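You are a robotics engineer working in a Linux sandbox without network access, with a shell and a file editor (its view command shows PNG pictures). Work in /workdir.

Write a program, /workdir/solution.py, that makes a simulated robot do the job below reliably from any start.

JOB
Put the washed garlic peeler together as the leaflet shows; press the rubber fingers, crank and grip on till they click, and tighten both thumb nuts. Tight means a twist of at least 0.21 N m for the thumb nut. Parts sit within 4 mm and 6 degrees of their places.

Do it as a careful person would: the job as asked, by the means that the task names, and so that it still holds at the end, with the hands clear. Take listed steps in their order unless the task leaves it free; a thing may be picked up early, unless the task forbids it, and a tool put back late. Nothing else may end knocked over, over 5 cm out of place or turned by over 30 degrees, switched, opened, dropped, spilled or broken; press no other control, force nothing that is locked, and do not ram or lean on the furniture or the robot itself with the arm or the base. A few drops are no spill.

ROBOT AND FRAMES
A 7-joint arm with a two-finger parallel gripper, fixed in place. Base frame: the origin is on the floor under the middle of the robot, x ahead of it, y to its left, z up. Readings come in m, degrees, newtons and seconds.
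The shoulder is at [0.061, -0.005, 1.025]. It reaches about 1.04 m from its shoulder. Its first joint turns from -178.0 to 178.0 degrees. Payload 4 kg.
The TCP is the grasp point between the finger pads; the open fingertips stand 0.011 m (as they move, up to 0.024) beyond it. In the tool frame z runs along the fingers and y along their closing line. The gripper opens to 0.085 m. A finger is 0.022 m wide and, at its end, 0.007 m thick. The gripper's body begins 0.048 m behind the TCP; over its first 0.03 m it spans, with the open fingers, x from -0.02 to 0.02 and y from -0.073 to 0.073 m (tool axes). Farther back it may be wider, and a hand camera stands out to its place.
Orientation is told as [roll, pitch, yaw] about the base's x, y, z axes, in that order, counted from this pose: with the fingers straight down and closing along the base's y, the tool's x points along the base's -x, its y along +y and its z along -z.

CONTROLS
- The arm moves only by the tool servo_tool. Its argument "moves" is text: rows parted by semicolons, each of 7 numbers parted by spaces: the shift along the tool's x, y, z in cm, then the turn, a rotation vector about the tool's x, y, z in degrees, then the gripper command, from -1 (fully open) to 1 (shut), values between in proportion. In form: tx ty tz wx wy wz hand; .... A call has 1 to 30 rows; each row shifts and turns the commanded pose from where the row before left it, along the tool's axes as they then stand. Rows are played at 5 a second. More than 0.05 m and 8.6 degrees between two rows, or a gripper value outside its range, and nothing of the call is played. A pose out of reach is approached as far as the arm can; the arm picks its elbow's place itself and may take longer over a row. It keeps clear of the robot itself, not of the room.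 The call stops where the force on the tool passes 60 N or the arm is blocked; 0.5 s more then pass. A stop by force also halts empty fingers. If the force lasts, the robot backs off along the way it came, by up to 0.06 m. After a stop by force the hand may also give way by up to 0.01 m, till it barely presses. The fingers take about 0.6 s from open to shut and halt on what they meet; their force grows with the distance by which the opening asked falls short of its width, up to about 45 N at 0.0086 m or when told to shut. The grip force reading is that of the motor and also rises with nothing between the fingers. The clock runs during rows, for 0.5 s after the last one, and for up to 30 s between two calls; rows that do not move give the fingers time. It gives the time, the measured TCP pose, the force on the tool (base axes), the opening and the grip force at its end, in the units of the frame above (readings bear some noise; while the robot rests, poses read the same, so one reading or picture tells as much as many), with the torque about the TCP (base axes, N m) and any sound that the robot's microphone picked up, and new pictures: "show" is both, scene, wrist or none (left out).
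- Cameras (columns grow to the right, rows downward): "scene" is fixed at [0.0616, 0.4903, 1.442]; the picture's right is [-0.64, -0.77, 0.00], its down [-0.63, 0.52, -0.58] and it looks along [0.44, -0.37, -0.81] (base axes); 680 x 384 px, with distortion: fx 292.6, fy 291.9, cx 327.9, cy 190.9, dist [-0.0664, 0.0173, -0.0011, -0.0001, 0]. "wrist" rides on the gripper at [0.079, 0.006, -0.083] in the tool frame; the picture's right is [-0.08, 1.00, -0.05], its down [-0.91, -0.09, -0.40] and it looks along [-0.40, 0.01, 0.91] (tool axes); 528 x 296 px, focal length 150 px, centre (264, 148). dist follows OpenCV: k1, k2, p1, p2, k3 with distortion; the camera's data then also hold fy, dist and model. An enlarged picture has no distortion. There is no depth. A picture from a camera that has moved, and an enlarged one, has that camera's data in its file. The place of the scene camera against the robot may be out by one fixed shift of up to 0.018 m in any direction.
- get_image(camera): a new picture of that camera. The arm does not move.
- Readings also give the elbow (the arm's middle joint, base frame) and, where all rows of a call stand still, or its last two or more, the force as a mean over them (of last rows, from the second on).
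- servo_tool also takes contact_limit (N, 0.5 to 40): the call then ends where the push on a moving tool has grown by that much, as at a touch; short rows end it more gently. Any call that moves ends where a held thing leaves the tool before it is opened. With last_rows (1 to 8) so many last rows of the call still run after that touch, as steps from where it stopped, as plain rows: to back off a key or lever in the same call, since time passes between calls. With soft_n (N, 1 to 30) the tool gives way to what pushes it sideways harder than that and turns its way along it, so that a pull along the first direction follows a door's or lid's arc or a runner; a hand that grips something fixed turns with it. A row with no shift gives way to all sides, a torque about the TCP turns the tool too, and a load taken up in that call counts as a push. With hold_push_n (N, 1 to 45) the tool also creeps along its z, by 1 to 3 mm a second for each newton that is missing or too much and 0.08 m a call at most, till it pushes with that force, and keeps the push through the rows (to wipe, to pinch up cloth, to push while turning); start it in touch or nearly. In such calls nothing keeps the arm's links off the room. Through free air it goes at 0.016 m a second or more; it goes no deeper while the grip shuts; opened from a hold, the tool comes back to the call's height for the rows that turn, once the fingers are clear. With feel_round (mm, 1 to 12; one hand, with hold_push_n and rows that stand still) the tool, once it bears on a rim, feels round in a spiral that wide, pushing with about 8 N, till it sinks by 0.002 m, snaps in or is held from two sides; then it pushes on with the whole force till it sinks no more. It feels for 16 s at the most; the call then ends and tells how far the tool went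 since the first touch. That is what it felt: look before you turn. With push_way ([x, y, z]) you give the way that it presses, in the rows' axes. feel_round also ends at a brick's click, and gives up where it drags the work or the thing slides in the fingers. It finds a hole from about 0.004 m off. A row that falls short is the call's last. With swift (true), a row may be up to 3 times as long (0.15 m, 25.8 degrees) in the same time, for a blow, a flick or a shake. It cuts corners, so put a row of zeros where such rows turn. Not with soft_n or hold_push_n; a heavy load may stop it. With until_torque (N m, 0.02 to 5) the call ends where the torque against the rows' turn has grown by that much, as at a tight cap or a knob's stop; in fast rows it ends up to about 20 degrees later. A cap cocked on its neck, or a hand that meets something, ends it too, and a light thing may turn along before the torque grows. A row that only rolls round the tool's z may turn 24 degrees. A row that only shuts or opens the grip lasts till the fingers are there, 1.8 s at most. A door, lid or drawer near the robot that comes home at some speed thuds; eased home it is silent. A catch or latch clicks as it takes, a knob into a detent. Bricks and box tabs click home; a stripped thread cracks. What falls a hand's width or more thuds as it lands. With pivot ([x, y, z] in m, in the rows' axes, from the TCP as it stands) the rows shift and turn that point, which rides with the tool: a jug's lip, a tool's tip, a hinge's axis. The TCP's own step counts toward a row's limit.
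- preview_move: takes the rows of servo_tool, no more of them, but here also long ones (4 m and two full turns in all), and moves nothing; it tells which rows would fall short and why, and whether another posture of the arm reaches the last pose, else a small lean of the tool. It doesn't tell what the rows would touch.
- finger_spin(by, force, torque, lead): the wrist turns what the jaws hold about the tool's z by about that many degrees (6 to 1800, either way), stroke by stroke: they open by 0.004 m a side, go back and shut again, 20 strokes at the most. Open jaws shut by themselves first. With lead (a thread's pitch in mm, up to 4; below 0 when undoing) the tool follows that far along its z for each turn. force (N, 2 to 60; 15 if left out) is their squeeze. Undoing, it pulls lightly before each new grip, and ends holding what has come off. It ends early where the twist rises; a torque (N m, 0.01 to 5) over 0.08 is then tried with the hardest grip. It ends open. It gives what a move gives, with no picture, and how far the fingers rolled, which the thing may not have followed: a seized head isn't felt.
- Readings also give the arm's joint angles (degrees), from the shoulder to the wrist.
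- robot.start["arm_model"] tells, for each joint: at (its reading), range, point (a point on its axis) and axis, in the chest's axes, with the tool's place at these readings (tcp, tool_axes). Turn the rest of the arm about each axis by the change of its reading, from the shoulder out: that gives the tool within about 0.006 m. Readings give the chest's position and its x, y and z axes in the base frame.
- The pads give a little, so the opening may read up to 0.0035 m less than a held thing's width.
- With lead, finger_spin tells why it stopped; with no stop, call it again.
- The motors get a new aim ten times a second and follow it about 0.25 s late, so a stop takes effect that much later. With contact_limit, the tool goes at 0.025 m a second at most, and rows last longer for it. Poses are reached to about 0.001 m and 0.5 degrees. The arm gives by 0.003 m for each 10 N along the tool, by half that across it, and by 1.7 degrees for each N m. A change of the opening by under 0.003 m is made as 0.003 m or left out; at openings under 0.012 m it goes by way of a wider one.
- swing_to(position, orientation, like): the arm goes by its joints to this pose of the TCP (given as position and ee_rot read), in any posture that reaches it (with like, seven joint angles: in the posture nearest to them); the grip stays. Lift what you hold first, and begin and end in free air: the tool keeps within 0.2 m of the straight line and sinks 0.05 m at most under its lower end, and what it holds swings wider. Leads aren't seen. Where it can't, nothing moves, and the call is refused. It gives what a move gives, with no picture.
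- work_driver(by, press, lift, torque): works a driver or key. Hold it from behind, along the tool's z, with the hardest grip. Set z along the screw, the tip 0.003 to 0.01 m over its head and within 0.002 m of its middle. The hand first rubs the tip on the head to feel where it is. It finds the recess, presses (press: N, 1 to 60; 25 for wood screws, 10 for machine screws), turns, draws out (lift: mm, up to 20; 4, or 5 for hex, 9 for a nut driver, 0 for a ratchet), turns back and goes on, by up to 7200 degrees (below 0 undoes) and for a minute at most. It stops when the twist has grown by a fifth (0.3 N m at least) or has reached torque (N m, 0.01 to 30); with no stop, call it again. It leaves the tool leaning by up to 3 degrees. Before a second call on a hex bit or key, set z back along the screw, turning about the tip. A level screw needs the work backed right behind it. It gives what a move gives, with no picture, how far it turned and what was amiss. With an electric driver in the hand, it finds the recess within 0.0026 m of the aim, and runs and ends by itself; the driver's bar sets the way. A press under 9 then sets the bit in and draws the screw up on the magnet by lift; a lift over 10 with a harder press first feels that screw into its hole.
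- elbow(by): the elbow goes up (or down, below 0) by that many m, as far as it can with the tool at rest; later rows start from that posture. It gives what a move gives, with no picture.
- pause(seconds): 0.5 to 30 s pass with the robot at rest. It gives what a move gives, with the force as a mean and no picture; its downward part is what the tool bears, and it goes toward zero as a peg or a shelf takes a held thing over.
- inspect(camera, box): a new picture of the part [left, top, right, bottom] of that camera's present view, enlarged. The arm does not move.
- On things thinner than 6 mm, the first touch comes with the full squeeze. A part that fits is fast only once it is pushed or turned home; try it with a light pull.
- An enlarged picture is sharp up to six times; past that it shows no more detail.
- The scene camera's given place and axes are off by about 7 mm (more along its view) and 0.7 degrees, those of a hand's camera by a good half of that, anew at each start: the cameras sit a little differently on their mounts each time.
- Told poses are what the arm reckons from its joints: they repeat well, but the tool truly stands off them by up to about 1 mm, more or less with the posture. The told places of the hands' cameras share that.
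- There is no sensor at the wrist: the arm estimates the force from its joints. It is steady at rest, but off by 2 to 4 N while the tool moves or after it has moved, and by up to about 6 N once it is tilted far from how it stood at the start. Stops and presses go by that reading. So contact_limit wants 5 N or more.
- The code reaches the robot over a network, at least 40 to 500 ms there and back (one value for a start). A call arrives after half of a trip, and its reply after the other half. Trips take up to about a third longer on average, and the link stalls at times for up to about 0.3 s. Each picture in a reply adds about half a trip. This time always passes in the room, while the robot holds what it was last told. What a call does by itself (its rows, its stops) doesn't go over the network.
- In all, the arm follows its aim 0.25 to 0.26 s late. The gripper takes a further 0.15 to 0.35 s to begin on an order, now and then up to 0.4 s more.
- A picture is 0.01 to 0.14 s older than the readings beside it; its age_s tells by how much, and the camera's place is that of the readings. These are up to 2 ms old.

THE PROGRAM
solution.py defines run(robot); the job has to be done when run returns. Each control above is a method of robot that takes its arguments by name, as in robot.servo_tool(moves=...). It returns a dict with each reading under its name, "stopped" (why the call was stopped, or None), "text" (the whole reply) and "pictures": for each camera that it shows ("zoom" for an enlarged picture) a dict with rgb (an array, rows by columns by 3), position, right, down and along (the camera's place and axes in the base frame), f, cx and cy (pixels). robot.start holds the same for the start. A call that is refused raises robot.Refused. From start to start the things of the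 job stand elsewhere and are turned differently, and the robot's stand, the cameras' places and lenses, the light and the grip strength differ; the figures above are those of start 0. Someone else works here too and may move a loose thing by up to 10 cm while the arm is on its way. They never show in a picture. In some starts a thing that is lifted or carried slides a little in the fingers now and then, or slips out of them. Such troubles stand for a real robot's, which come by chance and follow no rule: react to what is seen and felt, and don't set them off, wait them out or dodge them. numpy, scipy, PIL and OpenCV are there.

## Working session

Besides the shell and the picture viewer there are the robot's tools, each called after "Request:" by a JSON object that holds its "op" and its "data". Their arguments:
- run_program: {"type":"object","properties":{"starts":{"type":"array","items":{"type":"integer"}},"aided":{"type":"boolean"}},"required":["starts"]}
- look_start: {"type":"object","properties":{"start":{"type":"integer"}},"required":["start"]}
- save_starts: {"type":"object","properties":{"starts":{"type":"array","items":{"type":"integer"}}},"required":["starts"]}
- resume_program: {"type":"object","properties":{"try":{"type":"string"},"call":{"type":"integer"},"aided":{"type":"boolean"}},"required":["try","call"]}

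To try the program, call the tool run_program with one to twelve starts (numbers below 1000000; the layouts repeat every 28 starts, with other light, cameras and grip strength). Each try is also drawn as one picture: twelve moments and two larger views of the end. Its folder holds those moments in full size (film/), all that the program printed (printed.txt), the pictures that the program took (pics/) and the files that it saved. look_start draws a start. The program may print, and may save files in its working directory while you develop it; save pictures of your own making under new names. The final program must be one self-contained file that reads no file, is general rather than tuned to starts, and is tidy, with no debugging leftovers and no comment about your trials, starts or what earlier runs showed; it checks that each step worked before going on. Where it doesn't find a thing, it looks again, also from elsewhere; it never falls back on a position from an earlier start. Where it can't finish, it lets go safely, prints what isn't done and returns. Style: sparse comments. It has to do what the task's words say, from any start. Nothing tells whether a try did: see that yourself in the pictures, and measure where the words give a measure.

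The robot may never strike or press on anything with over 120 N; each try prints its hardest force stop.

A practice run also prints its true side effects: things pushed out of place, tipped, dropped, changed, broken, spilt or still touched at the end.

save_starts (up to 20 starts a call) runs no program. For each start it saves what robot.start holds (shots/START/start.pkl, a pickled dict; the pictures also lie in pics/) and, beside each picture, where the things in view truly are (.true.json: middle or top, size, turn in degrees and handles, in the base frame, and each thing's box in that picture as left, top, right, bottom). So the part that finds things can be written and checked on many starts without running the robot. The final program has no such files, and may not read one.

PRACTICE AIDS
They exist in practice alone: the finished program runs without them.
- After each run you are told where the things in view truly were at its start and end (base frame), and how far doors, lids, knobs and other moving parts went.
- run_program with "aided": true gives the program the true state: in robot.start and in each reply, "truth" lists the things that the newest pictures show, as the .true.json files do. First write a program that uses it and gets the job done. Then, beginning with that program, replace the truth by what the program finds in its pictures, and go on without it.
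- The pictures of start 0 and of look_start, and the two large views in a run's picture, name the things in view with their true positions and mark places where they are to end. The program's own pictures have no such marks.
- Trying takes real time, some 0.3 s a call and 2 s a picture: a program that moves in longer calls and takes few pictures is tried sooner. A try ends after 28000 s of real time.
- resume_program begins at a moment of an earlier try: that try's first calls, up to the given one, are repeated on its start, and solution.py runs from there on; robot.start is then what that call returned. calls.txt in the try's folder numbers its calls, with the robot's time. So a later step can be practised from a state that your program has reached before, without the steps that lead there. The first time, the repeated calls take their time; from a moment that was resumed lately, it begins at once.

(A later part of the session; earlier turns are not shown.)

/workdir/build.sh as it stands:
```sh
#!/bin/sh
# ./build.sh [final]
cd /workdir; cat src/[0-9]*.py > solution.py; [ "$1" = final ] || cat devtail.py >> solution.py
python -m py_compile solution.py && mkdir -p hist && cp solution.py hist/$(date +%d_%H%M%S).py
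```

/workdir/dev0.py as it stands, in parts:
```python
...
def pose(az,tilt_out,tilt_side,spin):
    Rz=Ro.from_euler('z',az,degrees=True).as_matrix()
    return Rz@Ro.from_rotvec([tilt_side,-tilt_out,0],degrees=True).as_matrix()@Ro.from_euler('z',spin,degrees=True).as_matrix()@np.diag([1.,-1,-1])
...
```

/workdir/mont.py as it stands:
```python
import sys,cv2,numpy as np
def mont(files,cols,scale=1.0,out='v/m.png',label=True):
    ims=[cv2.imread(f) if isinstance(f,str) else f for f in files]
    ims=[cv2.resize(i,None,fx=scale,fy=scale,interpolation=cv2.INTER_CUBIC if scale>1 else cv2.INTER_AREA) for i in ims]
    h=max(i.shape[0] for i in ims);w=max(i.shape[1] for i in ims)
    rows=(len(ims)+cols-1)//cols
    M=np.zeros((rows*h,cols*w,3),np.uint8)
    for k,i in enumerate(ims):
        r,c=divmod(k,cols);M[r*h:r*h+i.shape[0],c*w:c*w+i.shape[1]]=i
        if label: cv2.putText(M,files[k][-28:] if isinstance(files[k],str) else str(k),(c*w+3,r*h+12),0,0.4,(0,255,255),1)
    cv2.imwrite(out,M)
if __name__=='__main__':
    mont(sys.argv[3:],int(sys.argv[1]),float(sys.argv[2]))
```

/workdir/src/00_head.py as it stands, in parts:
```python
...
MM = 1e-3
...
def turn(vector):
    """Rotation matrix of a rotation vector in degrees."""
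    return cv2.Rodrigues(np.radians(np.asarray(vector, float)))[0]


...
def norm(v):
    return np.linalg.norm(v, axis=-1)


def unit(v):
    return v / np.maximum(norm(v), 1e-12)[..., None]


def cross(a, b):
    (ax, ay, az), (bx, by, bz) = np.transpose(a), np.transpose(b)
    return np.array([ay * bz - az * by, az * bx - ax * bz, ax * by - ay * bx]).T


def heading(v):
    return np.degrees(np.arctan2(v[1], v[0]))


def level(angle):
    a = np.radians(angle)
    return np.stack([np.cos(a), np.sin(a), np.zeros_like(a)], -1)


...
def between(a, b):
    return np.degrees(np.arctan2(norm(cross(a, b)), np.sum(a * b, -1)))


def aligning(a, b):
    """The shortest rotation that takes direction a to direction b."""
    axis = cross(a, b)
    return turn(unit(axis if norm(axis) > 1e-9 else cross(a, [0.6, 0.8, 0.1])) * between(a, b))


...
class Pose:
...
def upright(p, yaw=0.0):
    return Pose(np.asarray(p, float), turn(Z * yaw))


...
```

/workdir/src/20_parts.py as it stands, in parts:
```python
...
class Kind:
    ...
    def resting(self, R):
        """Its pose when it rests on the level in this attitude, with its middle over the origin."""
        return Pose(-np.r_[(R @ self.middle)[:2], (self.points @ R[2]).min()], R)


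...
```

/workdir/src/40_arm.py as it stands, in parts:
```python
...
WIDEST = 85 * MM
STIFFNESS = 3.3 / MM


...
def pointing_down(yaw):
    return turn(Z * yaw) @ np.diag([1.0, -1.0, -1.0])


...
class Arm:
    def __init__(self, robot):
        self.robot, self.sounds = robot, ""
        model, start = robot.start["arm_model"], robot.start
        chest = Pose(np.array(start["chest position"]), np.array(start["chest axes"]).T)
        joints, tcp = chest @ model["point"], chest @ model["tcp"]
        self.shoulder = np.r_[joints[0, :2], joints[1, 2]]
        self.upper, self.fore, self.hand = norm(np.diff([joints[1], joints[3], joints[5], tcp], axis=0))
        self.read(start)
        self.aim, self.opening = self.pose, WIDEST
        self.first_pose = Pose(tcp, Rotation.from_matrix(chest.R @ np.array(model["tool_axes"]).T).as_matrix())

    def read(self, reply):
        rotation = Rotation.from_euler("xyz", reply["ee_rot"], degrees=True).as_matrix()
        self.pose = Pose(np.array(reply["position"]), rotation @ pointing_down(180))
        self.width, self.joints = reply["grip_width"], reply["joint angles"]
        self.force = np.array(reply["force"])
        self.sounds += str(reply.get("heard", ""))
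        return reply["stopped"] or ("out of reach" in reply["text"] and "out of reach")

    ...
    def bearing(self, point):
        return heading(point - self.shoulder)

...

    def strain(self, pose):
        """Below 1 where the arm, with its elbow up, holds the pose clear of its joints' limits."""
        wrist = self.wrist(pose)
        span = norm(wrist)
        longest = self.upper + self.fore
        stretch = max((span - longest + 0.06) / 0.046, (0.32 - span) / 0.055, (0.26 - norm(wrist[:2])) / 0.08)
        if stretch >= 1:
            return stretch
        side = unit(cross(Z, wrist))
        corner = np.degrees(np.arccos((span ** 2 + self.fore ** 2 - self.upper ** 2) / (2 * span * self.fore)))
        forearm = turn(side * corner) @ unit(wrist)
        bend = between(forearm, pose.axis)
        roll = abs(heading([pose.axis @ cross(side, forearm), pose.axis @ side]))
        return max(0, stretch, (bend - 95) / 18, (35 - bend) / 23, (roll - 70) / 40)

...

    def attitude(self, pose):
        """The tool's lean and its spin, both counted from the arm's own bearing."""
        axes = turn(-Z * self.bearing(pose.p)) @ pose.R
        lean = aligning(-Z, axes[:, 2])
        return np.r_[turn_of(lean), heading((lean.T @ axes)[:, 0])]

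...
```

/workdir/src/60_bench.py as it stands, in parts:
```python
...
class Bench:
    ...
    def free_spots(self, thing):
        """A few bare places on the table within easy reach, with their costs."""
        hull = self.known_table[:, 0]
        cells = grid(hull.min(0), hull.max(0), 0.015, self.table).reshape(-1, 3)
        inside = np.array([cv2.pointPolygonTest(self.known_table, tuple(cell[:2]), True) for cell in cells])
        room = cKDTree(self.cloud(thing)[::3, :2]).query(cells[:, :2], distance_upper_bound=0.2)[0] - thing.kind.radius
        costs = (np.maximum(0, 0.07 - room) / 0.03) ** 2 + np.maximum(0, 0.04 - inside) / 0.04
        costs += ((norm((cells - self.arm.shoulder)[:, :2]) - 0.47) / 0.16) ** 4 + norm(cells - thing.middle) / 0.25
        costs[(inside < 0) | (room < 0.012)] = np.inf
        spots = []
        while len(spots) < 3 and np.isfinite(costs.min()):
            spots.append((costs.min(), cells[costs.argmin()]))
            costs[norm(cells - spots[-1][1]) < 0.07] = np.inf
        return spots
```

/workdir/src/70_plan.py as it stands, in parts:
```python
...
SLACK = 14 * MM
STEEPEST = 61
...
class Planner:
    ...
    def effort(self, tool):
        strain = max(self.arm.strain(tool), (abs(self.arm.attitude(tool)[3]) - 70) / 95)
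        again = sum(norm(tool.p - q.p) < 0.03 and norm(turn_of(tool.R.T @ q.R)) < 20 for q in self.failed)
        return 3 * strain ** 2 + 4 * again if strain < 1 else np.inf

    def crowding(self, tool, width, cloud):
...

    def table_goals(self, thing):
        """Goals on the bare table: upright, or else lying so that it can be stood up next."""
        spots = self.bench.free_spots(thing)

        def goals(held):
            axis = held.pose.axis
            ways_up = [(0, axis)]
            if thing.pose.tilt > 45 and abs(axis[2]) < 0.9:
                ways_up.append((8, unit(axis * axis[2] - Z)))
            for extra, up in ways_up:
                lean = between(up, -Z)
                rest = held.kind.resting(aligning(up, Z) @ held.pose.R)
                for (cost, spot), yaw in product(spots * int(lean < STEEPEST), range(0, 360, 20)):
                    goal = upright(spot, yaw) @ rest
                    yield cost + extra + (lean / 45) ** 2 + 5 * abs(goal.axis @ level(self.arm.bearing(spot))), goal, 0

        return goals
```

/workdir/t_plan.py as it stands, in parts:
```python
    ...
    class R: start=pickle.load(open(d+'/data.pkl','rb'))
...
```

```bash
cd /workdir && cat src/80_job.py
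```

```text
# ---------------------------------------------------------------- the job

GAP = 7 * MM
PITCH, TIGHT = 1.25, 0.3


@dataclass(frozen=True)
class Seat:
    """Where a part belongs on its parent, and how far it slides down to get there (mm)."""
    name: str
    parent: str
    place: tuple
    depth: float
    clicks: bool = False
    window: float = 150


STEPS = [
    Seat("pan", "base", (0, 0, 14), 48),
    Seat("collar", "base", (0, 0, 26), 36),
    Seat("rotor", "base", (0, 0, 38), 24),
    *(Seat("finger", "rotor", (*peg, 4), 9, clicks=True) for peg in PEGS),
    Seat("drum", "pan", (0, 0, 3), 128),
    Seat("lid", "base", (0, 0, 92), 53, window=200),
    Seat("bush", "rotor", (0, 0, 54), 52.7, window=45),
    Seat("stopper", "lid", (*TUBE, 12.3), 11.7, window=45),
    *(Seat("nut", "base", (*rod, 106.3), 9, window=25) for rod in RODS),
    Seat("crank", "rotor", (0, 0, 95.7), 11, clicks=True, window=35),
    Seat("grip", "crank", (*CRANK_PIN, 6.4), 10.8, clicks=True),
]


class Job:
    def __init__(self, robot):
        self.bench = Bench(robot)
        self.arm, self.eyes, self.planner = self.bench.arm, self.bench.eyes, Planner(self.bench)
        self.to_do, self.held_width, self.last_place = list(STEPS), 0, self.arm.pose.p

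    def run(self):
        self.attempt(self.bench.get_bearings, 3)
        while self.to_do:
            seat = self.to_do[0]
            self.attempt(lambda: self.install(seat), 7)
            if seat.name == "nut":
                self.attempt(self.screw_down, 3)
            self.to_do.pop(0)

    def attempt(self, step, tries):
        for left in reversed(range(tries)):
            try:
                return step()
            except (Trouble, self.bench.robot.Refused) as trouble:
                if not left:
                    raise Trouble(trouble)
                print("Trying again:", trouble)
                self.back_off()

    def back_off(self):
        arm, bench = self.arm, self.bench
        if bench.held and arm.width < 0.5 * self.held_width:
            bench.held = None
        if not bench.held and arm.opening < arm.width - MM:
            arm.grip(min(WIDEST, arm.width + 8 * MM))
        self.last_place = arm.pose.p
        self.rise(0.05)

    def rise(self, by):
        return self.arm.follow([self.arm.eased(q) for q in line(self.arm.aim, self.arm.aim.moved(Z * by), 0.02)])

    def place_of(self, seat):
        return self.bench.part(seat.parent).pose @ (np.array(seat.place) * self.bench.scale)

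    def seat_goals(self, seat):
        place, rise = self.place_of(seat), seat.depth * self.bench.scale + GAP
        yaws = [(0, yaw) for yaw in range(0, 360, 15)]
        if seat.name == "lid":
            yaws = [(0, self.bench.part("base").pose.yaw + yaw) for yaw in (0, 180)]
        if seat.name == "crank":
            yaws = [(0, self.bench.part("lid").pose.yaw)]

        def goals(held):
            if between(held.pose.axis, -Z) < (14 if seat.clicks else 50):
                yield from ((cost, upright(place, yaw), rise) for cost, yaw in yaws)

        return goals

    def install(self, seat):
        """Brings a part to its seat, by way of the table where it has to be stood up or taken anew."""
        bench, thing = self.bench, None
        for _ in range(5):
            if not bench.held:
                self.fetch(thing or self.approach(bench.kinds[seat.name]), seat)
            if self.best_goal(self.seat_goals(seat)):
                return self.insert(seat)
            thing = self.set_down()
        raise Trouble(f"the {seat.name} can't be held the right way")

    def best_goal(self, goals):
        return self.planner.destination(self.bench.held, self.held_width, goals, self.bench.cloud())[1]

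    def approach(self, kind):
        """Moves over a loose part of that kind and makes sure of what lies there."""
        bench, arm = self.bench, self.arm
        for _ in range(4):
            if bench.missing():
                bench.search(self.last_place)
            things = [thing for thing in bench.loose if thing.kind is kind]
            if things:
                thing = min(things, key=lambda t: t.lying + norm(t.middle - arm.pose.p))
                self.last_place, bearing = thing.middle, arm.bearing(thing.middle)
                radius = np.clip(norm((thing.middle - arm.shoulder)[:2]), 0.3, 0.78)
                arm.opening = kind.width + SLACK
                place = np.r_[(arm.shoulder + level(bearing) * radius)[:2], bench.table + 0.21]
                bench.travel(Pose(place, pointing_down(bearing) @ turn(Y * 15 * (radius > 0.4))))
                bench.review(thing.middle)
                if thing in bench.loose and not bench.missing():
                    return thing
        raise Trouble(f"the {kind.name} isn't found")

    def fetch(self, thing, seat):
        bench, arm, name = self.bench, self.arm, thing.kind.name
        for _ in range(3):
            grasp = (self.planner.grasp(thing, self.seat_goals(seat))
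                     or self.planner.grasp(thing, self.planner.table_goals(thing)))
            if not grasp:
                raise Trouble(f"the {name} lies where it can't be taken")
            arm.opening, before = grasp.width + SLACK, replace(thing)
            clear = thing.points[:, 2].max() + 0.015 - lowest(hand_boxes(grasp.width)[:2], grasp.tool)
            self.planner.failed.append(grasp.tool)
            bench.travel(grasp.tool.moved(Z * clear))
            if not bench.examine(thing):
                bench.loose.remove(thing)
                raise Trouble(f"the {name} isn't where it was seen")
            self.planner.failed.pop()
            motion = thing.pose @ before.pose.inv
            if norm(thing.middle - before.middle) < 5 * MM and abs(motion.yaw) < 10:
                break
        tool = motion @ grasp.tool
        self.planner.failed.append(tool)
        arm.go(tool.moved(Z * (clear - 0.01)))
        self.lower(tool)
        if norm(arm.pose.p - tool.p) > 2 * MM:
            raise Trouble(f"the jaws don't get down round the {name}")
        arm.grip(0)
        if not max(MM, grasp.width - 4 * MM) < arm.width < grasp.width + 2.5 * MM:
            raise Trouble(f"the jaws didn't get the {name}")
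        self.planner.failed.pop()
        bench.loose.remove(thing)
        bench.held, self.held_width = Thing(thing.kind, grasp.hold), arm.width
        self.check_hold()
        if self.rise(0.02):
            raise Trouble(f"the {name} didn't come up")

    def lower(self, tool, force=8, careful=0.0):
        """Feels down to a pose; a touch counts once it has stopped the tool twice in one place."""
        for _ in range(4):
            height = self.arm.pose.p[2]
            if not self.arm.feel_to(tool, force, careful) or self.arm.pose.p[2] < tool.p[2] + 3 * MM:
                return
            if self.arm.pose.p[2] > height - MM:
                return
            careful = 5 * MM

    def check_hold(self):
        """Sees how the part sits between the jaws."""
        bench, arm, name = self.bench, self.arm, self.bench.held.kind.name
        if arm.width < 0.5 * self.held_width:
            raise Trouble(f"the {name} slipped out")
        view = self.eyes.look(arm.pose @ bench.held.points, 0.008)
        thing = bench.held.carried(view.tool)
        pads = view.tool @ upright(Z * (fingertip(arm.width) - 6 * MM))
        thing = thing.carried(fit([view], [thing], pads, [1, 0.3, 0.3, 0.3, 1, 2 * bool(thing.kind.period)], 5 * MM))
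        thing.score = bench.finder.rate([view], thing) or 0
        bench.held = thing.carried(view.tool.inv)

    def let_go(self):
        thing, self.bench.held = self.bench.held.carried(self.arm.pose), None
        self.arm.grip(self.held_width + 9 * MM)
        self.rise(thing.points[:, 2].max() + 0.02 - lowest(hand_boxes(self.arm.width)[:2], self.arm.pose))
        return thing

    def set_down(self):
        bench, arm = self.bench, self.arm
        goal = self.best_goal(self.planner.table_goals(bench.held.carried(arm.pose)))
        if not goal:
            raise Trouble(f"there is no room to set the {bench.held.kind.name} down")
        bench.travel((goal @ bench.held.pose.inv).moved(Z * 0.012))
        self.check_hold()
        tool = goal @ bench.held.pose.inv
        arm.go(tool.moved(Z * 5 * MM))
        arm.feel_to(tool.moved(-Z * 0.8 * MM), 6)
        thing = replace(self.let_go(), pose=goal)
        bench.loose.append(thing)
        return thing

    def sight(self, seat, tool):
        """Measures where the seat is, with the arm posed much as it will be when the part goes on."""
        bench, arm = self.bench, self.arm
        parent, cloud = bench.part(seat.parent), bench.cloud()
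        entry = self.place_of(seat) + Z * seat.depth * bench.scale
        points = parent.points[norm(parent.points - entry) < seat.window * MM]
        top = max(thing.points[:, 2].max() for thing in bench.built + bench.loose)
        above = tool.moved(Z * (top + 0.025 - (tool @ bench.held.points)[:, 2].min()))

        def worth(shift):
            q = arm.eased(above.moved(turn(Z * above.yaw) @ shift))
            if gaps(hand_boxes(arm.width), q, cloud).min() < 0.012 or norm(arm.wrist(q)[:2]) < 0.2:
                return -1 - norm(shift)
            return self.eyes.imagine(q).sees(points[::1 + len(points) // 200], [bench.held.carried(q)]).mean() - norm(shift)

        shift = max((np.array([x, y, 0]) for x in (0, -0.04, -0.08, -0.12, 0.04) for y in (0, 0.08, -0.08)), key=worth)
        bench.travel(above.moved(turn(Z * above.yaw) @ shift))
        view = self.eyes.look(points)
        group = [thing for thing in bench.built if thing is parent or thing.kind.name == seat.name == "finger"]
        blockers = [*bench.others(*group), bench.held.carried(view.tool)]
        frame, turns = upright(points.mean(0)), 3 * (seat.window > 100 and parent.kind.period > 0)
        motion = fit([view], group, frame, [3, 3, 0, 0, 0, turns], 8 * MM, blockers)
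        if seat.name == "finger":
            rotor, *fingers = (thing.carried(motion) for thing in group)
            motion = about(rotor.pose.p, peg_turn(view, rotor, fingers, blockers)) @ motion
            motion = fit([view], [thing.carried(motion) for thing in group], frame, [3, 3, 0, 0, 0, 5], 0.1 * MM, blockers) @ motion
        score = bench.finder.rate([view], parent.carried(motion), blockers + group[1:]) or 0
        if score < 0.25:
            raise Trouble(f"the {seat.parent} isn't where it was")
        for thing in group:
            thing.pose = motion @ thing.pose

    def insert(self, seat):
        bench, arm, depth = self.bench, self.arm, seat.depth * self.bench.scale
        goal = self.best_goal(self.seat_goals(seat))
        parent = bench.part(seat.parent)
        within = parent.pose.inv @ goal
        self.sight(seat, goal @ bench.held.pose.inv)
        goal = upright(self.place_of(seat), (parent.pose @ within).yaw)
        bench.travel((goal @ bench.held.pose.inv).moved(Z * (depth + GAP + 5 * MM)))
        self.check_hold()
        tool = goal @ bench.held.pose.inv
        arm.go(tool.moved(Z * (depth + 3 * MM)))
        self.lower(tool.moved(-Z * 1.5 * MM), careful=7 * MM)
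        for _ in range(2):
            if arm.pose.p[2] > tool.p[2] + 3 * MM:
                arm.follow([arm.aim] * 5, hold_push_n=8, feel_round=4, push_way=(-arm.aim.R[2]).tolist())
                arm.aim = arm.pose
                self.lower(Pose(np.r_[arm.pose.p[:2], tool.p[2] - 1.5 * MM], tool.R))
        short = arm.pose.p[2] - tool.p[2]
        if short > 3 * MM:
            self.rise(depth - short)
            raise Trouble(f"the {seat.name} doesn't go on")
        if seat.clicks and not self.press():
            raise Trouble(f"the {seat.name} doesn't click")
        thing = self.let_go()
        thing.pose = upright(self.place_of(seat), thing.pose.yaw)
        self.confirm(thing)
        bench.built.append(thing)

    def confirm(self, thing):
        bench = self.bench
        view = self.eyes.look(thing.points)
        play = [1, 1, 0, 0, 0, 5 * bool(thing.kind.period)]
        found = thing.carried(fit([view], [thing], upright(thing.middle), play, 3 * MM, bench.others()))
        score = bench.finder.rate([view], found, bench.others()) or 0
        if score < 0.25 or norm(found.pose.p - thing.pose.p) > 3 * MM:
            print(f"the {thing.kind.name} isn't seen in its place")
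        else:
            thing.pose = upright(thing.pose.p, found.pose.yaw)

    def press(self):
        """Pushes down harder and harder till a click is heard; gives up when the jaws slide or at 50 N."""
        arm, start, way = self.arm, self.arm.pose, 0
        arm.sounds = ""
        while "snap" not in arm.sounds and arm.force[2] < 48 and start.p[2] - arm.pose.p[2] < 5.5 * MM and way < 0.024:
            way += 2 * MM
            if arm.go(arm.aim.moved(-Z * 2 * MM), 1.1 * MM):
                way = 0
                break
        arm.go(arm.aim.moved(Z * max(0, way - (start.p[2] - arm.pose.p[2]) + MM)), 4 * MM)
        arm.aim = arm.pose
        return "snap" in arm.sounds

    def measure_nut(self, nut):
        """How far the nut stands above the lid, from two pictures."""
        bench, arm, views = self.bench, self.arm, []
        bearing, lid = arm.bearing(nut.pose.p), bench.part("lid")
        for side in 90, -90:
            bench.travel(Pose(nut.pose.p + Z * 0.09 + level(bearing + side) * 0.06, pointing_down(bearing)))
            views.append(self.eyes.look(nut.points, 0.02))
        found = nut.carried(fit(views, [nut], upright(nut.middle), [1, 1, 8, 1, 1, 0], 5 * MM, bench.others(nut)))
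        if (bench.finder.rate(views, found, bench.others(nut)) or 0) < 0.3:
            raise Trouble("a nut isn't seen on its rod")
        nut.pose = upright(found.pose.p)
        lid = lid.carried(fit(views, [lid], upright(nut.pose.p), [1, 1, 1, 0, 0, 0.5], 2 * MM, bench.others(lid)))
        return (lid.pose.inv @ nut.pose.p)[2] - 6 * bench.scale

    def spin(self, nut, angle):
        """Turns a nut down; tells whether it came tight."""
        arm, kind = self.arm, nut.kind
        tool = Pose(nut.pose @ kind.handle + Z * fingertip(kind.width), pointing_down(arm.bearing(nut.pose.p)))
        arm.opening = kind.width + SLACK
        self.bench.travel(tool.moved(Z * 0.016))
        self.lower(tool)
        if norm(arm.pose.p - tool.p) > 2.5 * MM:
            raise Trouble("the jaws don't get down round a nut")
        stop = arm.command("finger_spin", by=float(np.clip(angle, 30, 1800)), torque=TIGHT, lead=PITCH)
        arm.opening = max(arm.width, kind.width + 9 * MM)
        nut.pose = nut.pose.moved(Z * (arm.pose.p[2] - tool.p[2]))
        self.rise(0.025)
        return "torque asked for" in (stop or "")

    def screw_down(self):
        """One nut tightened alone would lever the lid up, so the first stops short till the second is down."""
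        nuts = [thing for thing in self.bench.built if thing.kind.name == "nut"]
        for _ in range(8):
            gap = self.measure_nut(nuts[-1]) / MM
            if gap < (1.0 if len(nuts) == 1 else 2.5):
                break
            self.spin(nuts[-1], 360 * (gap - 0.5) / PITCH)
        else:
            raise Trouble("a nut doesn't run down its rod")
        if len(nuts) == 2:
            for nut in nuts[1], nuts[0], nuts[1]:
                if not any(self.spin(nut, 1080) for _ in range(3)):
                    raise Trouble("a nut doesn't come tight")
            if max(map(self.measure_nut, nuts)) > 2 * MM:
                raise Trouble("a nut is tight short of the lid")

    def withdraw(self):
        """Sets down what the hand still holds and takes it well clear."""
        try:
            if self.bench.held:
                self.back_off()
            if self.bench.held:
                self.attempt(self.set_down, 2)
            self.bench.lookout(self.arm.bearing(self.arm.pose.p), 0.4)
        except Trouble as trouble:
            print("The hand couldn't withdraw:", trouble)


def run(robot):
    cv2.setNumThreads(1)
    job = Job(robot)
    try:
        job.run()
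        print("The peeler is together.")
    except Trouble as trouble:
        print(f"Stopped: {trouble}. Not done:", ", ".join(seat.name for seat in job.to_do))
    job.withdraw()
```

```bash
cd /workdir && python - <<'E'
import re
f='src/40_arm.py';s=open(f).read()
a=s.index('    def strain(self, pose):');b=s.index('    def attitude(self')
s=s[:a]+'''    def posture(self, pose):
        """With the elbow up: the span from shoulder to wrist, and the wrist's bend and roll."""
        wrist = self.wrist(pose)
        span, side = norm(wrist), unit(cross(Z, wrist))
        corner = np.arccos(np.clip((span ** 2 + self.fore ** 2 - self.upper ** 2) / (2 * span * self.fore), -1, 1))
        forearm = turn(side * np.degrees(corner)) @ unit(wrist)
        return span, between(forearm, pose.axis), abs(heading([pose.axis @ cross(side, forearm), pose.axis @ side]))

    def strain(self, pose):
        """Below 1 where the arm holds the pose clear of its joints' limits."""
        span, bend, roll = self.posture(pose)
        awkward = min(0.7, max((35 - bend) / 35, (roll - 70) / 70))
        return max(0, awkward, (span - self.longest + 0.055) / 0.055, (SHORTEST + 0.045 - span) / 0.045,
                   (bend - MOST_BENT + 15) / 15, (0.26 - norm(self.wrist(pose)[:2])) / 0.08)

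    def eased(self, pose):
        """The pose, leant as far as the arm needs to reach it."""
        outward = cross(level(self.bearing(pose.p)), Z) * np.sign(norm(self.wrist(pose)) - SHORTEST)
        for angle in range(60):
            leant = Pose(pose.p, turn(outward * angle) @ pose.R)
            span, bend, _ = self.posture(leant)
            if SHORTEST < span < self.longest and bend < MOST_BENT:
                break
        return leant

'''+s[b:]
s=s.replace("STIFFNESS = 3.3 / MM\n","SHORTEST, MOST_BENT = 0.29, 101\n")
s=s.replace("        self.read(start)\n","        self.longest = self.upper + self.fore - 5 * MM\n        self.read(start)\n")
open(f,'w').write(s)
E
export OMP_NUM_THREADS=1; cat ds.py; (python t_plan.py 0 1 2 3 4 5 6 7 8 9 10 11 > /tmp/a.txt & python t_plan.py 12 13 14 15 16 17 18 19 20 21 22 > /tmp/b.txt; wait); cat /tmp/a.txt /tmp/b.txt
```

```text
import pickle,glob,sys,time,json,os
import numpy as np,cv2
from mont import mont
np.set_printoptions(precision=2,suppress=True,linewidth=200)
RUNS=[d for d in sorted(glob.glob('runs/010_*')+glob.glob('runs/013_*')) if not d.endswith('105')]
def stream(path):
    out=[]
    with open(path,'rb') as f:
        while True:
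            try: out.append(pickle.load(f))
            except (EOFError,pickle.UnpicklingError): return out
def load(d):
    o=stream(d+'/data.pkl');start,o=o[0],o[1:];truth=[]
    for t in start['truth']+[t for x in o for t in x['truth'] or []]:
        if all(np.linalg.norm(np.subtract(t['centre'],u['centre']))>.01 for u in truth): truth.append(t)
    return start,o,truth
def bgr(p): return np.ascontiguousarray(np.uint8(p['rgb'] if isinstance(p,dict) else p.rgb)[...,::-1])
def draw(view,lines,k=1,im=None):
    if im is None: im=cv2.resize(bgr(view),None,fx=k,fy=k,interpolation=cv2.INTER_CUBIC)
    for l in lines:
        for u,o in zip(l.pixels,l.outer): cv2.circle(im,tuple(np.round(((u+.5)*k-.5)*16).astype(int)),10,(0,255,0) if o else (255,0,255),-1,cv2.LINE_AA,4)
    return im
100 14s  pa:0(0) co:0(0) ro:15(0) fi:30^0(2) fi:60^0(2) fi:30^0(3) fi:0_52^0(3) fi:30^0(3) fi:30^0(5) dr:0(2) li:0(0) bu:0(2) st:15(1) nu:15(0) nu:0(0) cr:15^0(0) gr:38^0(0)
101 15s  pa:0(0) co:0(0) ro:0(0) fi:0_52^0(2) fi:30^0(3) fi:45^0(3) fi:45^0(3) fi:0_0_52^0(3) fi:60^0(4) dr:0(2) li:0(0) bu:0(2) st:0(1) nu:0(0) nu:0(0) cr:15^0(0) gr:38^0(0)
102 12s  pa:0(0) co:15(0) ro:0(0) fi:45^0(3) fi:52^0(4) fi:45^0(3) fi:60^0(3) fi:0_45^0(4) fi:38^0(5) dr:0(2) li:0(0) bu:0(2) st:0(1) nu:0(0) nu:0(0) cr:0(0) gr:60^0(0)
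103 13s  pa:0(0) co:0(0) ro:0(0) fi:60^0(2) fi:30^0(2) fi:38^0(2) fi:30^0(3) fi:15_15_15_15_ fi:30^0(5) dr:0(2) li:0(0) bu:0(2) st:0(1) nu:0(0) nu:15(0) cr:0(0) gr:60^0(0)
104 17s  pa:0(0) co:15(1) ro:30(0) fi:30_0_45^0(2) fi:30^0(4) fi:0_30^0(3) fi:45^0(3) fi:0_52^0(4) fi:0_52^0(4) dr:15(1) li:15(0) bu:0(2) st:0(1) nu:15(0) nu:15(0) cr:0(0) gr:30^0(0)
106 14s  pa:0(0) co:30(1) ro:30(0) fi:52^0(2) fi:0_52^0(2) fi:52^0(4) fi:30^0(2) fi:30^0(3) fi:38^0(5) dr:0(2) li:0(0) bu:15(3) st:0(1) nu:0(0) nu:15(0) cr:0(0) gr:15_30^0(0)
107 14s  pa:0(0) co:15(1) ro:0(0) fi:0_60^0(2) fi:30^0(2) fi:60^0(4) fi:45^0(3) fi:38^0(3) fi:60^0(5) dr:0(2) li:0(0) bu:15(3) st:0(1) nu:0(0) nu:0(0) cr:15^0(0) gr:45^0(0)
108 13s  pa:0(0) co:0(0) ro:0(0) fi:45^0(2) fi:52^0(2) fi:45^0(3) fi:60^0(2) fi:0_52^0(2) fi:15_60^0(5) dr:0(2) li:0(0) bu:0(2) st:0(1) nu:0(0) nu:15(0) cr:0(0) gr:52^0(0)
109 15s  pa:0(0) co:0(0) ro:0(0) fi:60^0(2) fi:52^0(2) fi:52^0(3) fi:0_45^0(2) fi:52^0(3) fi:0_15_15_15_ dr:0(2) li:0(0) bu:0(2) st:0(1) nu:15(0) nu:0(0) cr:15^0(0) gr:45^0(0)
110 13s  pa:30(1) co:0(0) ro:0(0) fi:52^0(3) fi:30^0(4) fi:60^0(3) fi:52^0(3) fi:30^0(4) fi:30_60^0(4) dr:15(1) li:0(0) bu:15(3) st:15(1) nu:15(0) nu:0(0) cr:0(0) gr:30^0(0)
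111 13s  pa:0(0) co:0(0) ro:0(0) fi:52^0(2) fi:60^0(4) fi:0_52^0(2) fi:60^0(3) fi:60^0(4) fi:60^0(5) dr:0(2) li:0(0) bu:0(2) st:15(1) nu:30(0) nu:15(0) cr:30^0(0) gr:60^0(0)
113 14s  pa:0(0) co:15(1) ro:15(0) fi:45^0(3) fi:30_0_0_0_ fi:30^0(3) fi:30^0(4) fi:0_0_30^0(3) fi:60^0(5) dr:15(1) li:0(0) bu:15(3) st: nu:0(0) nu:0(0) cr:0(0) gr:
114 14s  pa:0(0) co:15(1) ro:0(0) fi:52_52^0(3) fi:45^0(3) fi:60^0(3) fi:30^0(4) fi:0_60^0(3) fi:45^0(5) dr:15(2) li:0(0) bu:0(2) st:0(1) nu:0(0) nu:30(0) cr:15^0(0) gr:38^0(0)
115 12s  pa:0(0) co:0(0) ro:0(0) fi:30^0(2) fi:38^0(3) fi:45^0(3) fi:30^0(4) fi:30^0(3) fi:30^0(5) dr:0(2) li:0(0) bu:0(2) st:0(1) nu:30(0) nu:0(0) cr:30^0(0) gr:52^0(0)
117 11s  pa:0(0) co:0(0) ro:0(0) fi:45^0(2) fi:45^0(3) fi:45^0(4) fi:52^0(3) fi:60^0(3) fi:38^0(5) dr:0(1) li:0(0) bu:15(3) st:0(1) nu:15(0) nu:15(0) cr:0(0) gr:15_38^0(0)
119 14s  pa:0(0) co:0(0) ro:0(0) fi:15_60^0(2) fi:60^0(3) fi:38^0(4) fi:45^0(3) fi:0_45^0(3) fi:0_38^0(5) dr:0(2) li:0(0) bu:0(2) st:15(1) nu:0(0) nu:0(0) cr:30^0(0) gr:0_60^0(0)
120 14s  pa:0(0) co:15(1) ro:0(0) fi:52^0(2) fi:52^0(3) fi:38_0_60^0(2) fi:45^0(2) fi:60^0(3) fi:15_52^0(5) dr:0(2) li:0(0) bu:0(2) st:0(1) nu:0(0) nu:15(0) cr:15^0(0) gr:60^0(0)
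122 15s  pa:0(0) co:0(0) ro:0(0) fi:15_52^0(2) fi:60^0(3) fi:60^0(3) fi:0_38^0(3) fi:60^0(2) fi:0_52^0(5) dr:0(1) li:0(0) bu:0(2) st:0(1) nu:0(0) nu:0(0) cr:0(0) gr:15_60^0(0)
123 14s  pa:0(0) co:0(0) ro:0(0) fi:60^0(2) fi:52^0(3) fi:45^0(3) fi:0_0_60^0(3) fi:38^0(3) fi:30^0(5) dr:0(2) li:0(0) bu:0(2) st:0(1) nu:0(0) nu:0(0) cr:0(0) gr:38^0(0)
124 14s  pa:0(0) co:15(1) ro:0(0) fi:0_30^0(3) fi:45^0(2) fi:45^0(2) fi:60^0(3) fi:45^0(3) fi:45^0(5) dr:0(2) li:0(0) bu:0(2) st:15(1) nu:0(0) nu:15(0) cr:0(0) gr:60^0(0)
125 15s  pa:0(0) co:0(0) ro:15(0) fi:52^0(3) fi:45^0(3) fi:45^0(3) fi:30_0_0_0_ fi:0_60^0(3) fi:0_52^0(4) dr:15(1) li:0(0) bu:15(3) st:0(1) nu:0(0) nu:0(0) cr:30^0(0) gr:0_45^0(0)
126 15s  pa:0(0) co:0(0) ro:0(0) fi:15_45^0(2) fi:30^0(3) fi:45^0(2) fi:38^0(4) fi:60^0(2) fi:38^0(4) dr:15(1) li:0(0) bu:0(2) st:15(1) nu:0(0) nu:15(0) cr:30^0(0) gr:38_0_0_0_
133 18s  pa:0(0) co:0(0) ro:38(0) fi:15_52^0(3) fi:0_60^0(3) fi:30^0(3) fi:60^0(4) fi:60^0(3) fi:52^0(5) dr:15(2) li:0(0) bu:0(2) st:0(1) nu:30(0) nu:0(1) cr:30^0(0) gr:15_0_0_0_
```

```bash
cd /workdir && python - <<'E'
f='src/70_plan.py';s=open(f).read()
a=s.index('    def table_goals(self')
s=s[:a]+'''    def table_goals(self, thing):
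        """Goals on the bare table: upright, or else lying so that it can be stood up next."""
        spots, cloud, yaws = self.bench.free_spots(thing), self.bench.cloud(thing), range(0, 360, 20)
        standing, lying = [(cost, spot, yaw) for (cost, spot), yaw in product(spots, yaws)], []
        for cost, spot, yaw in standing if thing.pose.tilt > 45 else ():
            tool = Pose(spot + Z * 0.02, pointing_down(yaw + 180) @ turn(Y * 52))
            lying.append((2 * cost + 7 + self.effort(tool) + self.crowding(tool, thing.kind.width + SLACK, cloud), spot, yaw))
        lying = sorted(lying, key=lambda option: option[0])[:20]

        def goals(held):
            axis = held.pose.axis
            for up, places in (axis, standing), (unit(axis * axis[2] - Z), lying * int(abs(axis[2]) < 0.9)):
                lean = between(up, -Z)
                rest = held.kind.resting(aligning(up, Z) @ held.pose.R)
                rest = upright([0, 0, 0], -heading(rest.axis + 1e-3 * rest.R[:, 0])) @ rest
                for cost, spot, yaw in places * int(lean < STEEPEST):
                    yield cost + (lean / 45) ** 2, upright(spot, yaw) @ rest, 0

        return goals


'''
open(f,'w').write(s)
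f='src/60_bench.py';s=open(f).read()
s=s.replace("while len(spots) < 3 and","while len(spots) < 4 and")
open(f,'w').write(s)
E
export OMP_NUM_THREADS=1; (python t_plan.py 0 1 2 3 4 5 6 7 8 9 10 11 > /tmp/a.txt & python t_plan.py 12 13 14 15 16 17 18 19 20 21 22 > /tmp/b.txt; wait); cat /tmp/a.txt /tmp/b.txt | sed 's/ pa.*ro:[0-9()]*//; s/ dr.* gr/ gr/'; ./build.sh
```

```text
100 15s  fi:0_52^0(2) fi:60^0(2) fi:30^0(3) fi:15_52^0(3) fi:30^0(3) fi:30^0(5) gr:38^0(0)
101 14s  fi:0_60^0(2) fi:30^0(3) fi:45^0(3) fi:45^0(3) fi:0_52^0(3) fi:60^0(4) gr:38^0(0)
102 12s  fi:45^0(3) fi:52^0(4) fi:45^0(3) fi:60^0(3) fi:0_45^0(4) fi:38^0(5) gr:60^0(0)
103 13s  fi:60^0(2) fi:30^0(2) fi:38^0(2) fi:30^0(3) fi:15_60^0(3) fi:30^0(5) gr:60^0(0)
104 16s  fi:30_45^0(2) fi:30^0(4) fi:0_52^0(2) fi:45^0(3) fi:0_52^0(3) fi:0_52^0(4) gr:30^0(0)
106 14s  fi:52^0(2) fi:0_52^0(2) fi:52^0(4) fi:30^0(2) fi:30^0(3) fi:38^0(5) gr:15_60^0(0)
107 14s  fi:0_52^0(2) fi:30^0(2) fi:60^0(3) fi:45^0(3) fi:38^0(3) fi:60^0(5) gr:45^0(0)
108 12s  fi:45^0(2) fi:52^0(2) fi:45^0(3) fi:60^0(2) fi:0_45^0(3) fi:15_60^0(5) gr:52^0(0)
109 13s  fi:60^0(2) fi:52^0(2) fi:52^0(3) fi:0_60^0(3) fi:52^0(3) fi:0_60^0(5) gr:45^0(0)
110 13s  fi:52^0(3) fi:30^0(4) fi:60^0(3) fi:52^0(3) fi:30^0(4) fi:30_60^0(4) gr:30^0(0)
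111 12s  fi:52^0(2) fi:60^0(4) fi:0_52^0(2) fi:60^0(3) fi:60^0(4) fi:60^0(5) gr:60^0(0)
113 12s  fi:45^0(3) fi:30_38^0(3) fi:30^0(3) fi:30^0(4) fi:0_60^0(3) fi:60^0(5) gr:
114 16s  fi:52_52^0(3) fi:45^0(3) fi:60^0(3) fi:30^0(4) fi:0_60^0(3) fi:45^0(5) gr:38^0(0)
115 13s  fi:30^0(2) fi:38^0(3) fi:45^0(3) fi:30^0(4) fi:30^0(3) fi:30^0(5) gr:52^0(0)
117 12s  fi:45^0(2) fi:45^0(3) fi:45^0(4) fi:52^0(3) fi:60^0(3) fi:38^0(5) gr:15_60^0(0)
119 15s  fi:15_60^0(2) fi:60^0(3) fi:38^0(4) fi:45^0(3) fi:0_60^0(2) fi:0_60^0(5) gr:0_52^0(0)
120 14s  fi:52^0(2) fi:52^0(3) fi:30_60^0(2) fi:45^0(2) fi:60^0(3) fi:0_52^0(5) gr:60^0(0)
122 14s  fi:15_52^0(2) fi:60^0(3) fi:60^0(3) fi:0_60^0(3) fi:60^0(2) fi:0_52^0(5) gr:15_60^0(0)
123 14s  fi:60^0(2) fi:52^0(3) fi:45^0(3) fi:0_60^0(3) fi:38^0(3) fi:30^0(5) gr:38^0(0)
124 12s  fi:0_52^0(2) fi:45^0(2) fi:45^0(2) fi:60^0(4) fi:45^0(3) fi:45^0(5) gr:60^0(0)
125 14s  fi:52^0(3) fi:45^0(3) fi:45^0(3) fi:30_45^0(3) fi:0_52^0(3) fi:0_52^0(5) gr:0_60^0(0)
126 13s  fi:15_60^0(2) fi:30^0(3) fi:45^0(2) fi:38^0(4) fi:60^0(2) fi:38^0(5) gr:38_38^0(0)
133 15s  fi:0_52^0(3) fi:0_52^0(3) fi:30^0(3) fi:60^0(4) fi:60^0(3) fi:52^0(5) gr:15_60^0(0)
```

Request:
{"op": "run_program", "data": {"starts": [0,4]}}

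```text
start 0: the program ran to its end; ended at 1233 s after 587 calls; force stops 0; side effects: none; picture: runs/015_start0/film.png
truly, at the start (base frame, m): peeler base middle [0.507, 0.339, 0.793], turned -48.0 degrees; skin pan middle [0.455, 0.555, 0.748], turned -112.0 degrees; thrust collar middle [0.351, 0.449, 0.743], turned 113.0 degrees; rotor middle [0.311, 0.344, 0.789], turned -70.0 degrees; peeler drum middle [0.724, 0.243, 0.773], turned 131.0 degrees; peeler lid middle [0.63, 0.102, 0.749], turned 121.0 degrees; brass bush middle [0.686, 0.375, 0.745], turned -141.0 degrees; feed stopper middle [0.287, 0.621, 0.749], turned -111.0 degrees; rubber finger middle [0.787, -0.025, 0.744], turned 142.0 degrees; rubber finger middle [0.172, 0.44, 0.744], turned 137.0 degrees; rubber finger middle [0.175, 0.562, 0.744], turned -106.0 degrees; rubber finger middle [0.226, 0.483, 0.744], turned -146.0 degrees; rubber finger middle [0.312, 0.771, 0.744], turned 57.0 degrees; rubber finger middle [0.646, 0.425, 0.744], turned 24.0 degrees; thumb nut middle [0.339, 0.211, 0.744], turned -86.0 degrees; thumb nut middle [0.274, 0.706, 0.744], turned 137.0 degrees
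truly, at the end (base frame, m): peeler base middle [0.507, 0.339, 0.793], turned -49.0 degrees; skin pan middle [0.506, 0.34, 0.761], turned 157.0 degrees; rotor middle [0.507, 0.339, 0.826], turned -64.0 degrees; peeler drum middle [0.507, 0.341, 0.791], turned -170.0 degrees; peeler lid middle [0.507, 0.339, 0.839], turned 131.0 degrees; brass bush middle [0.508, 0.339, 0.838], turned -95.0 degrees; feed stopper middle [0.537, 0.365, 0.852], turned -81.0 degrees; thumb nut middle [0.453, 0.4, 0.84], turned 72.0 degrees; thumb nut middle [0.561, 0.278, 0.84], turned -110.0 degrees; crank middle [0.488, 0.36, 0.877], turned 132.0 degrees; crank grip middle [0.47, 0.382, 0.89], turned -69.0 degrees
Trying again: the jaws didn't get the finger
the finger isn't seen in its place
The peeler is together.

start 4: the program ran to its end; ended at 1176 s after 593 calls; force stops 0; side effects: none; picture: runs/015_start4/film.png
truly, at the start (base frame, m): peeler base middle [0.535, -0.072, 0.79], turned -173.0 degrees; skin pan middle [0.38, -0.556, 0.745], turned 109.0 degrees; thrust collar middle [0.438, 0.235, 0.74], turned 93.0 degrees; rotor middle [0.419, 0.086, 0.786], turned 20.0 degrees; peeler drum middle [0.329, -0.164, 0.77], turned 18.0 degrees; peeler lid middle [0.77, 0.149, 0.746], turned -108.0 degrees; brass bush middle [0.318, 0.111, 0.743], turned -114.0 degrees; feed stopper middle [0.553, 0.094, 0.746], turned 36.0 degrees; rubber finger middle [0.619, -0.182, 0.742], turned 169.0 degrees; rubber finger middle [0.369, -0.072, 0.742], turned 159.0 degrees; rubber finger middle [0.62, -0.51, 0.742], turned 150.0 degrees; rubber finger middle [0.439, -0.336, 0.742], turned -51.0 degrees; rubber finger middle [0.333, -0.007, 0.742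], turned -13.0 degrees; rubber finger middle [0.29, -0.052, 0.742], turned -16.0 degrees; thumb nut middle [0.663, 0.049, 0.741], turned -46.0 degrees; thumb nut middle [0.292, 0.069, 0.741], turned 161.0 degrees
truly, at the end (base frame, m): peeler base middle [0.535, -0.071, 0.79], turned -173.0 degrees; skin pan middle [0.534, -0.071, 0.758], turned -162.0 degrees; rotor middle [0.535, -0.071, 0.822], turned 23.0 degrees; peeler drum middle [0.534, -0.07, 0.788], turned -57.0 degrees; peeler lid middle [0.534, -0.071, 0.835], turned -173.0 degrees; brass bush middle [0.535, -0.071, 0.833], turned 142.0 degrees; feed stopper middle [0.529, -0.033, 0.849], turned -39.0 degrees; rubber finger middle [0.539, -0.035, 0.789], turned -66.0 degrees; rubber finger middle [0.506, -0.049, 0.789], turned -48.0 degrees; thumb nut middle [0.615, -0.061, 0.836], turned -39.0 degrees; thumb nut middle [0.455, -0.081, 0.836], turned 125.0 degrees; crank middle [0.507, -0.076, 0.872], turned -171.0 degrees; crank grip middle [0.479, -0.08, 0.885], turned -150.0 degrees
Trying again: the collar isn't where it was seen
the finger isn't seen in its place
The peeler is together.
```

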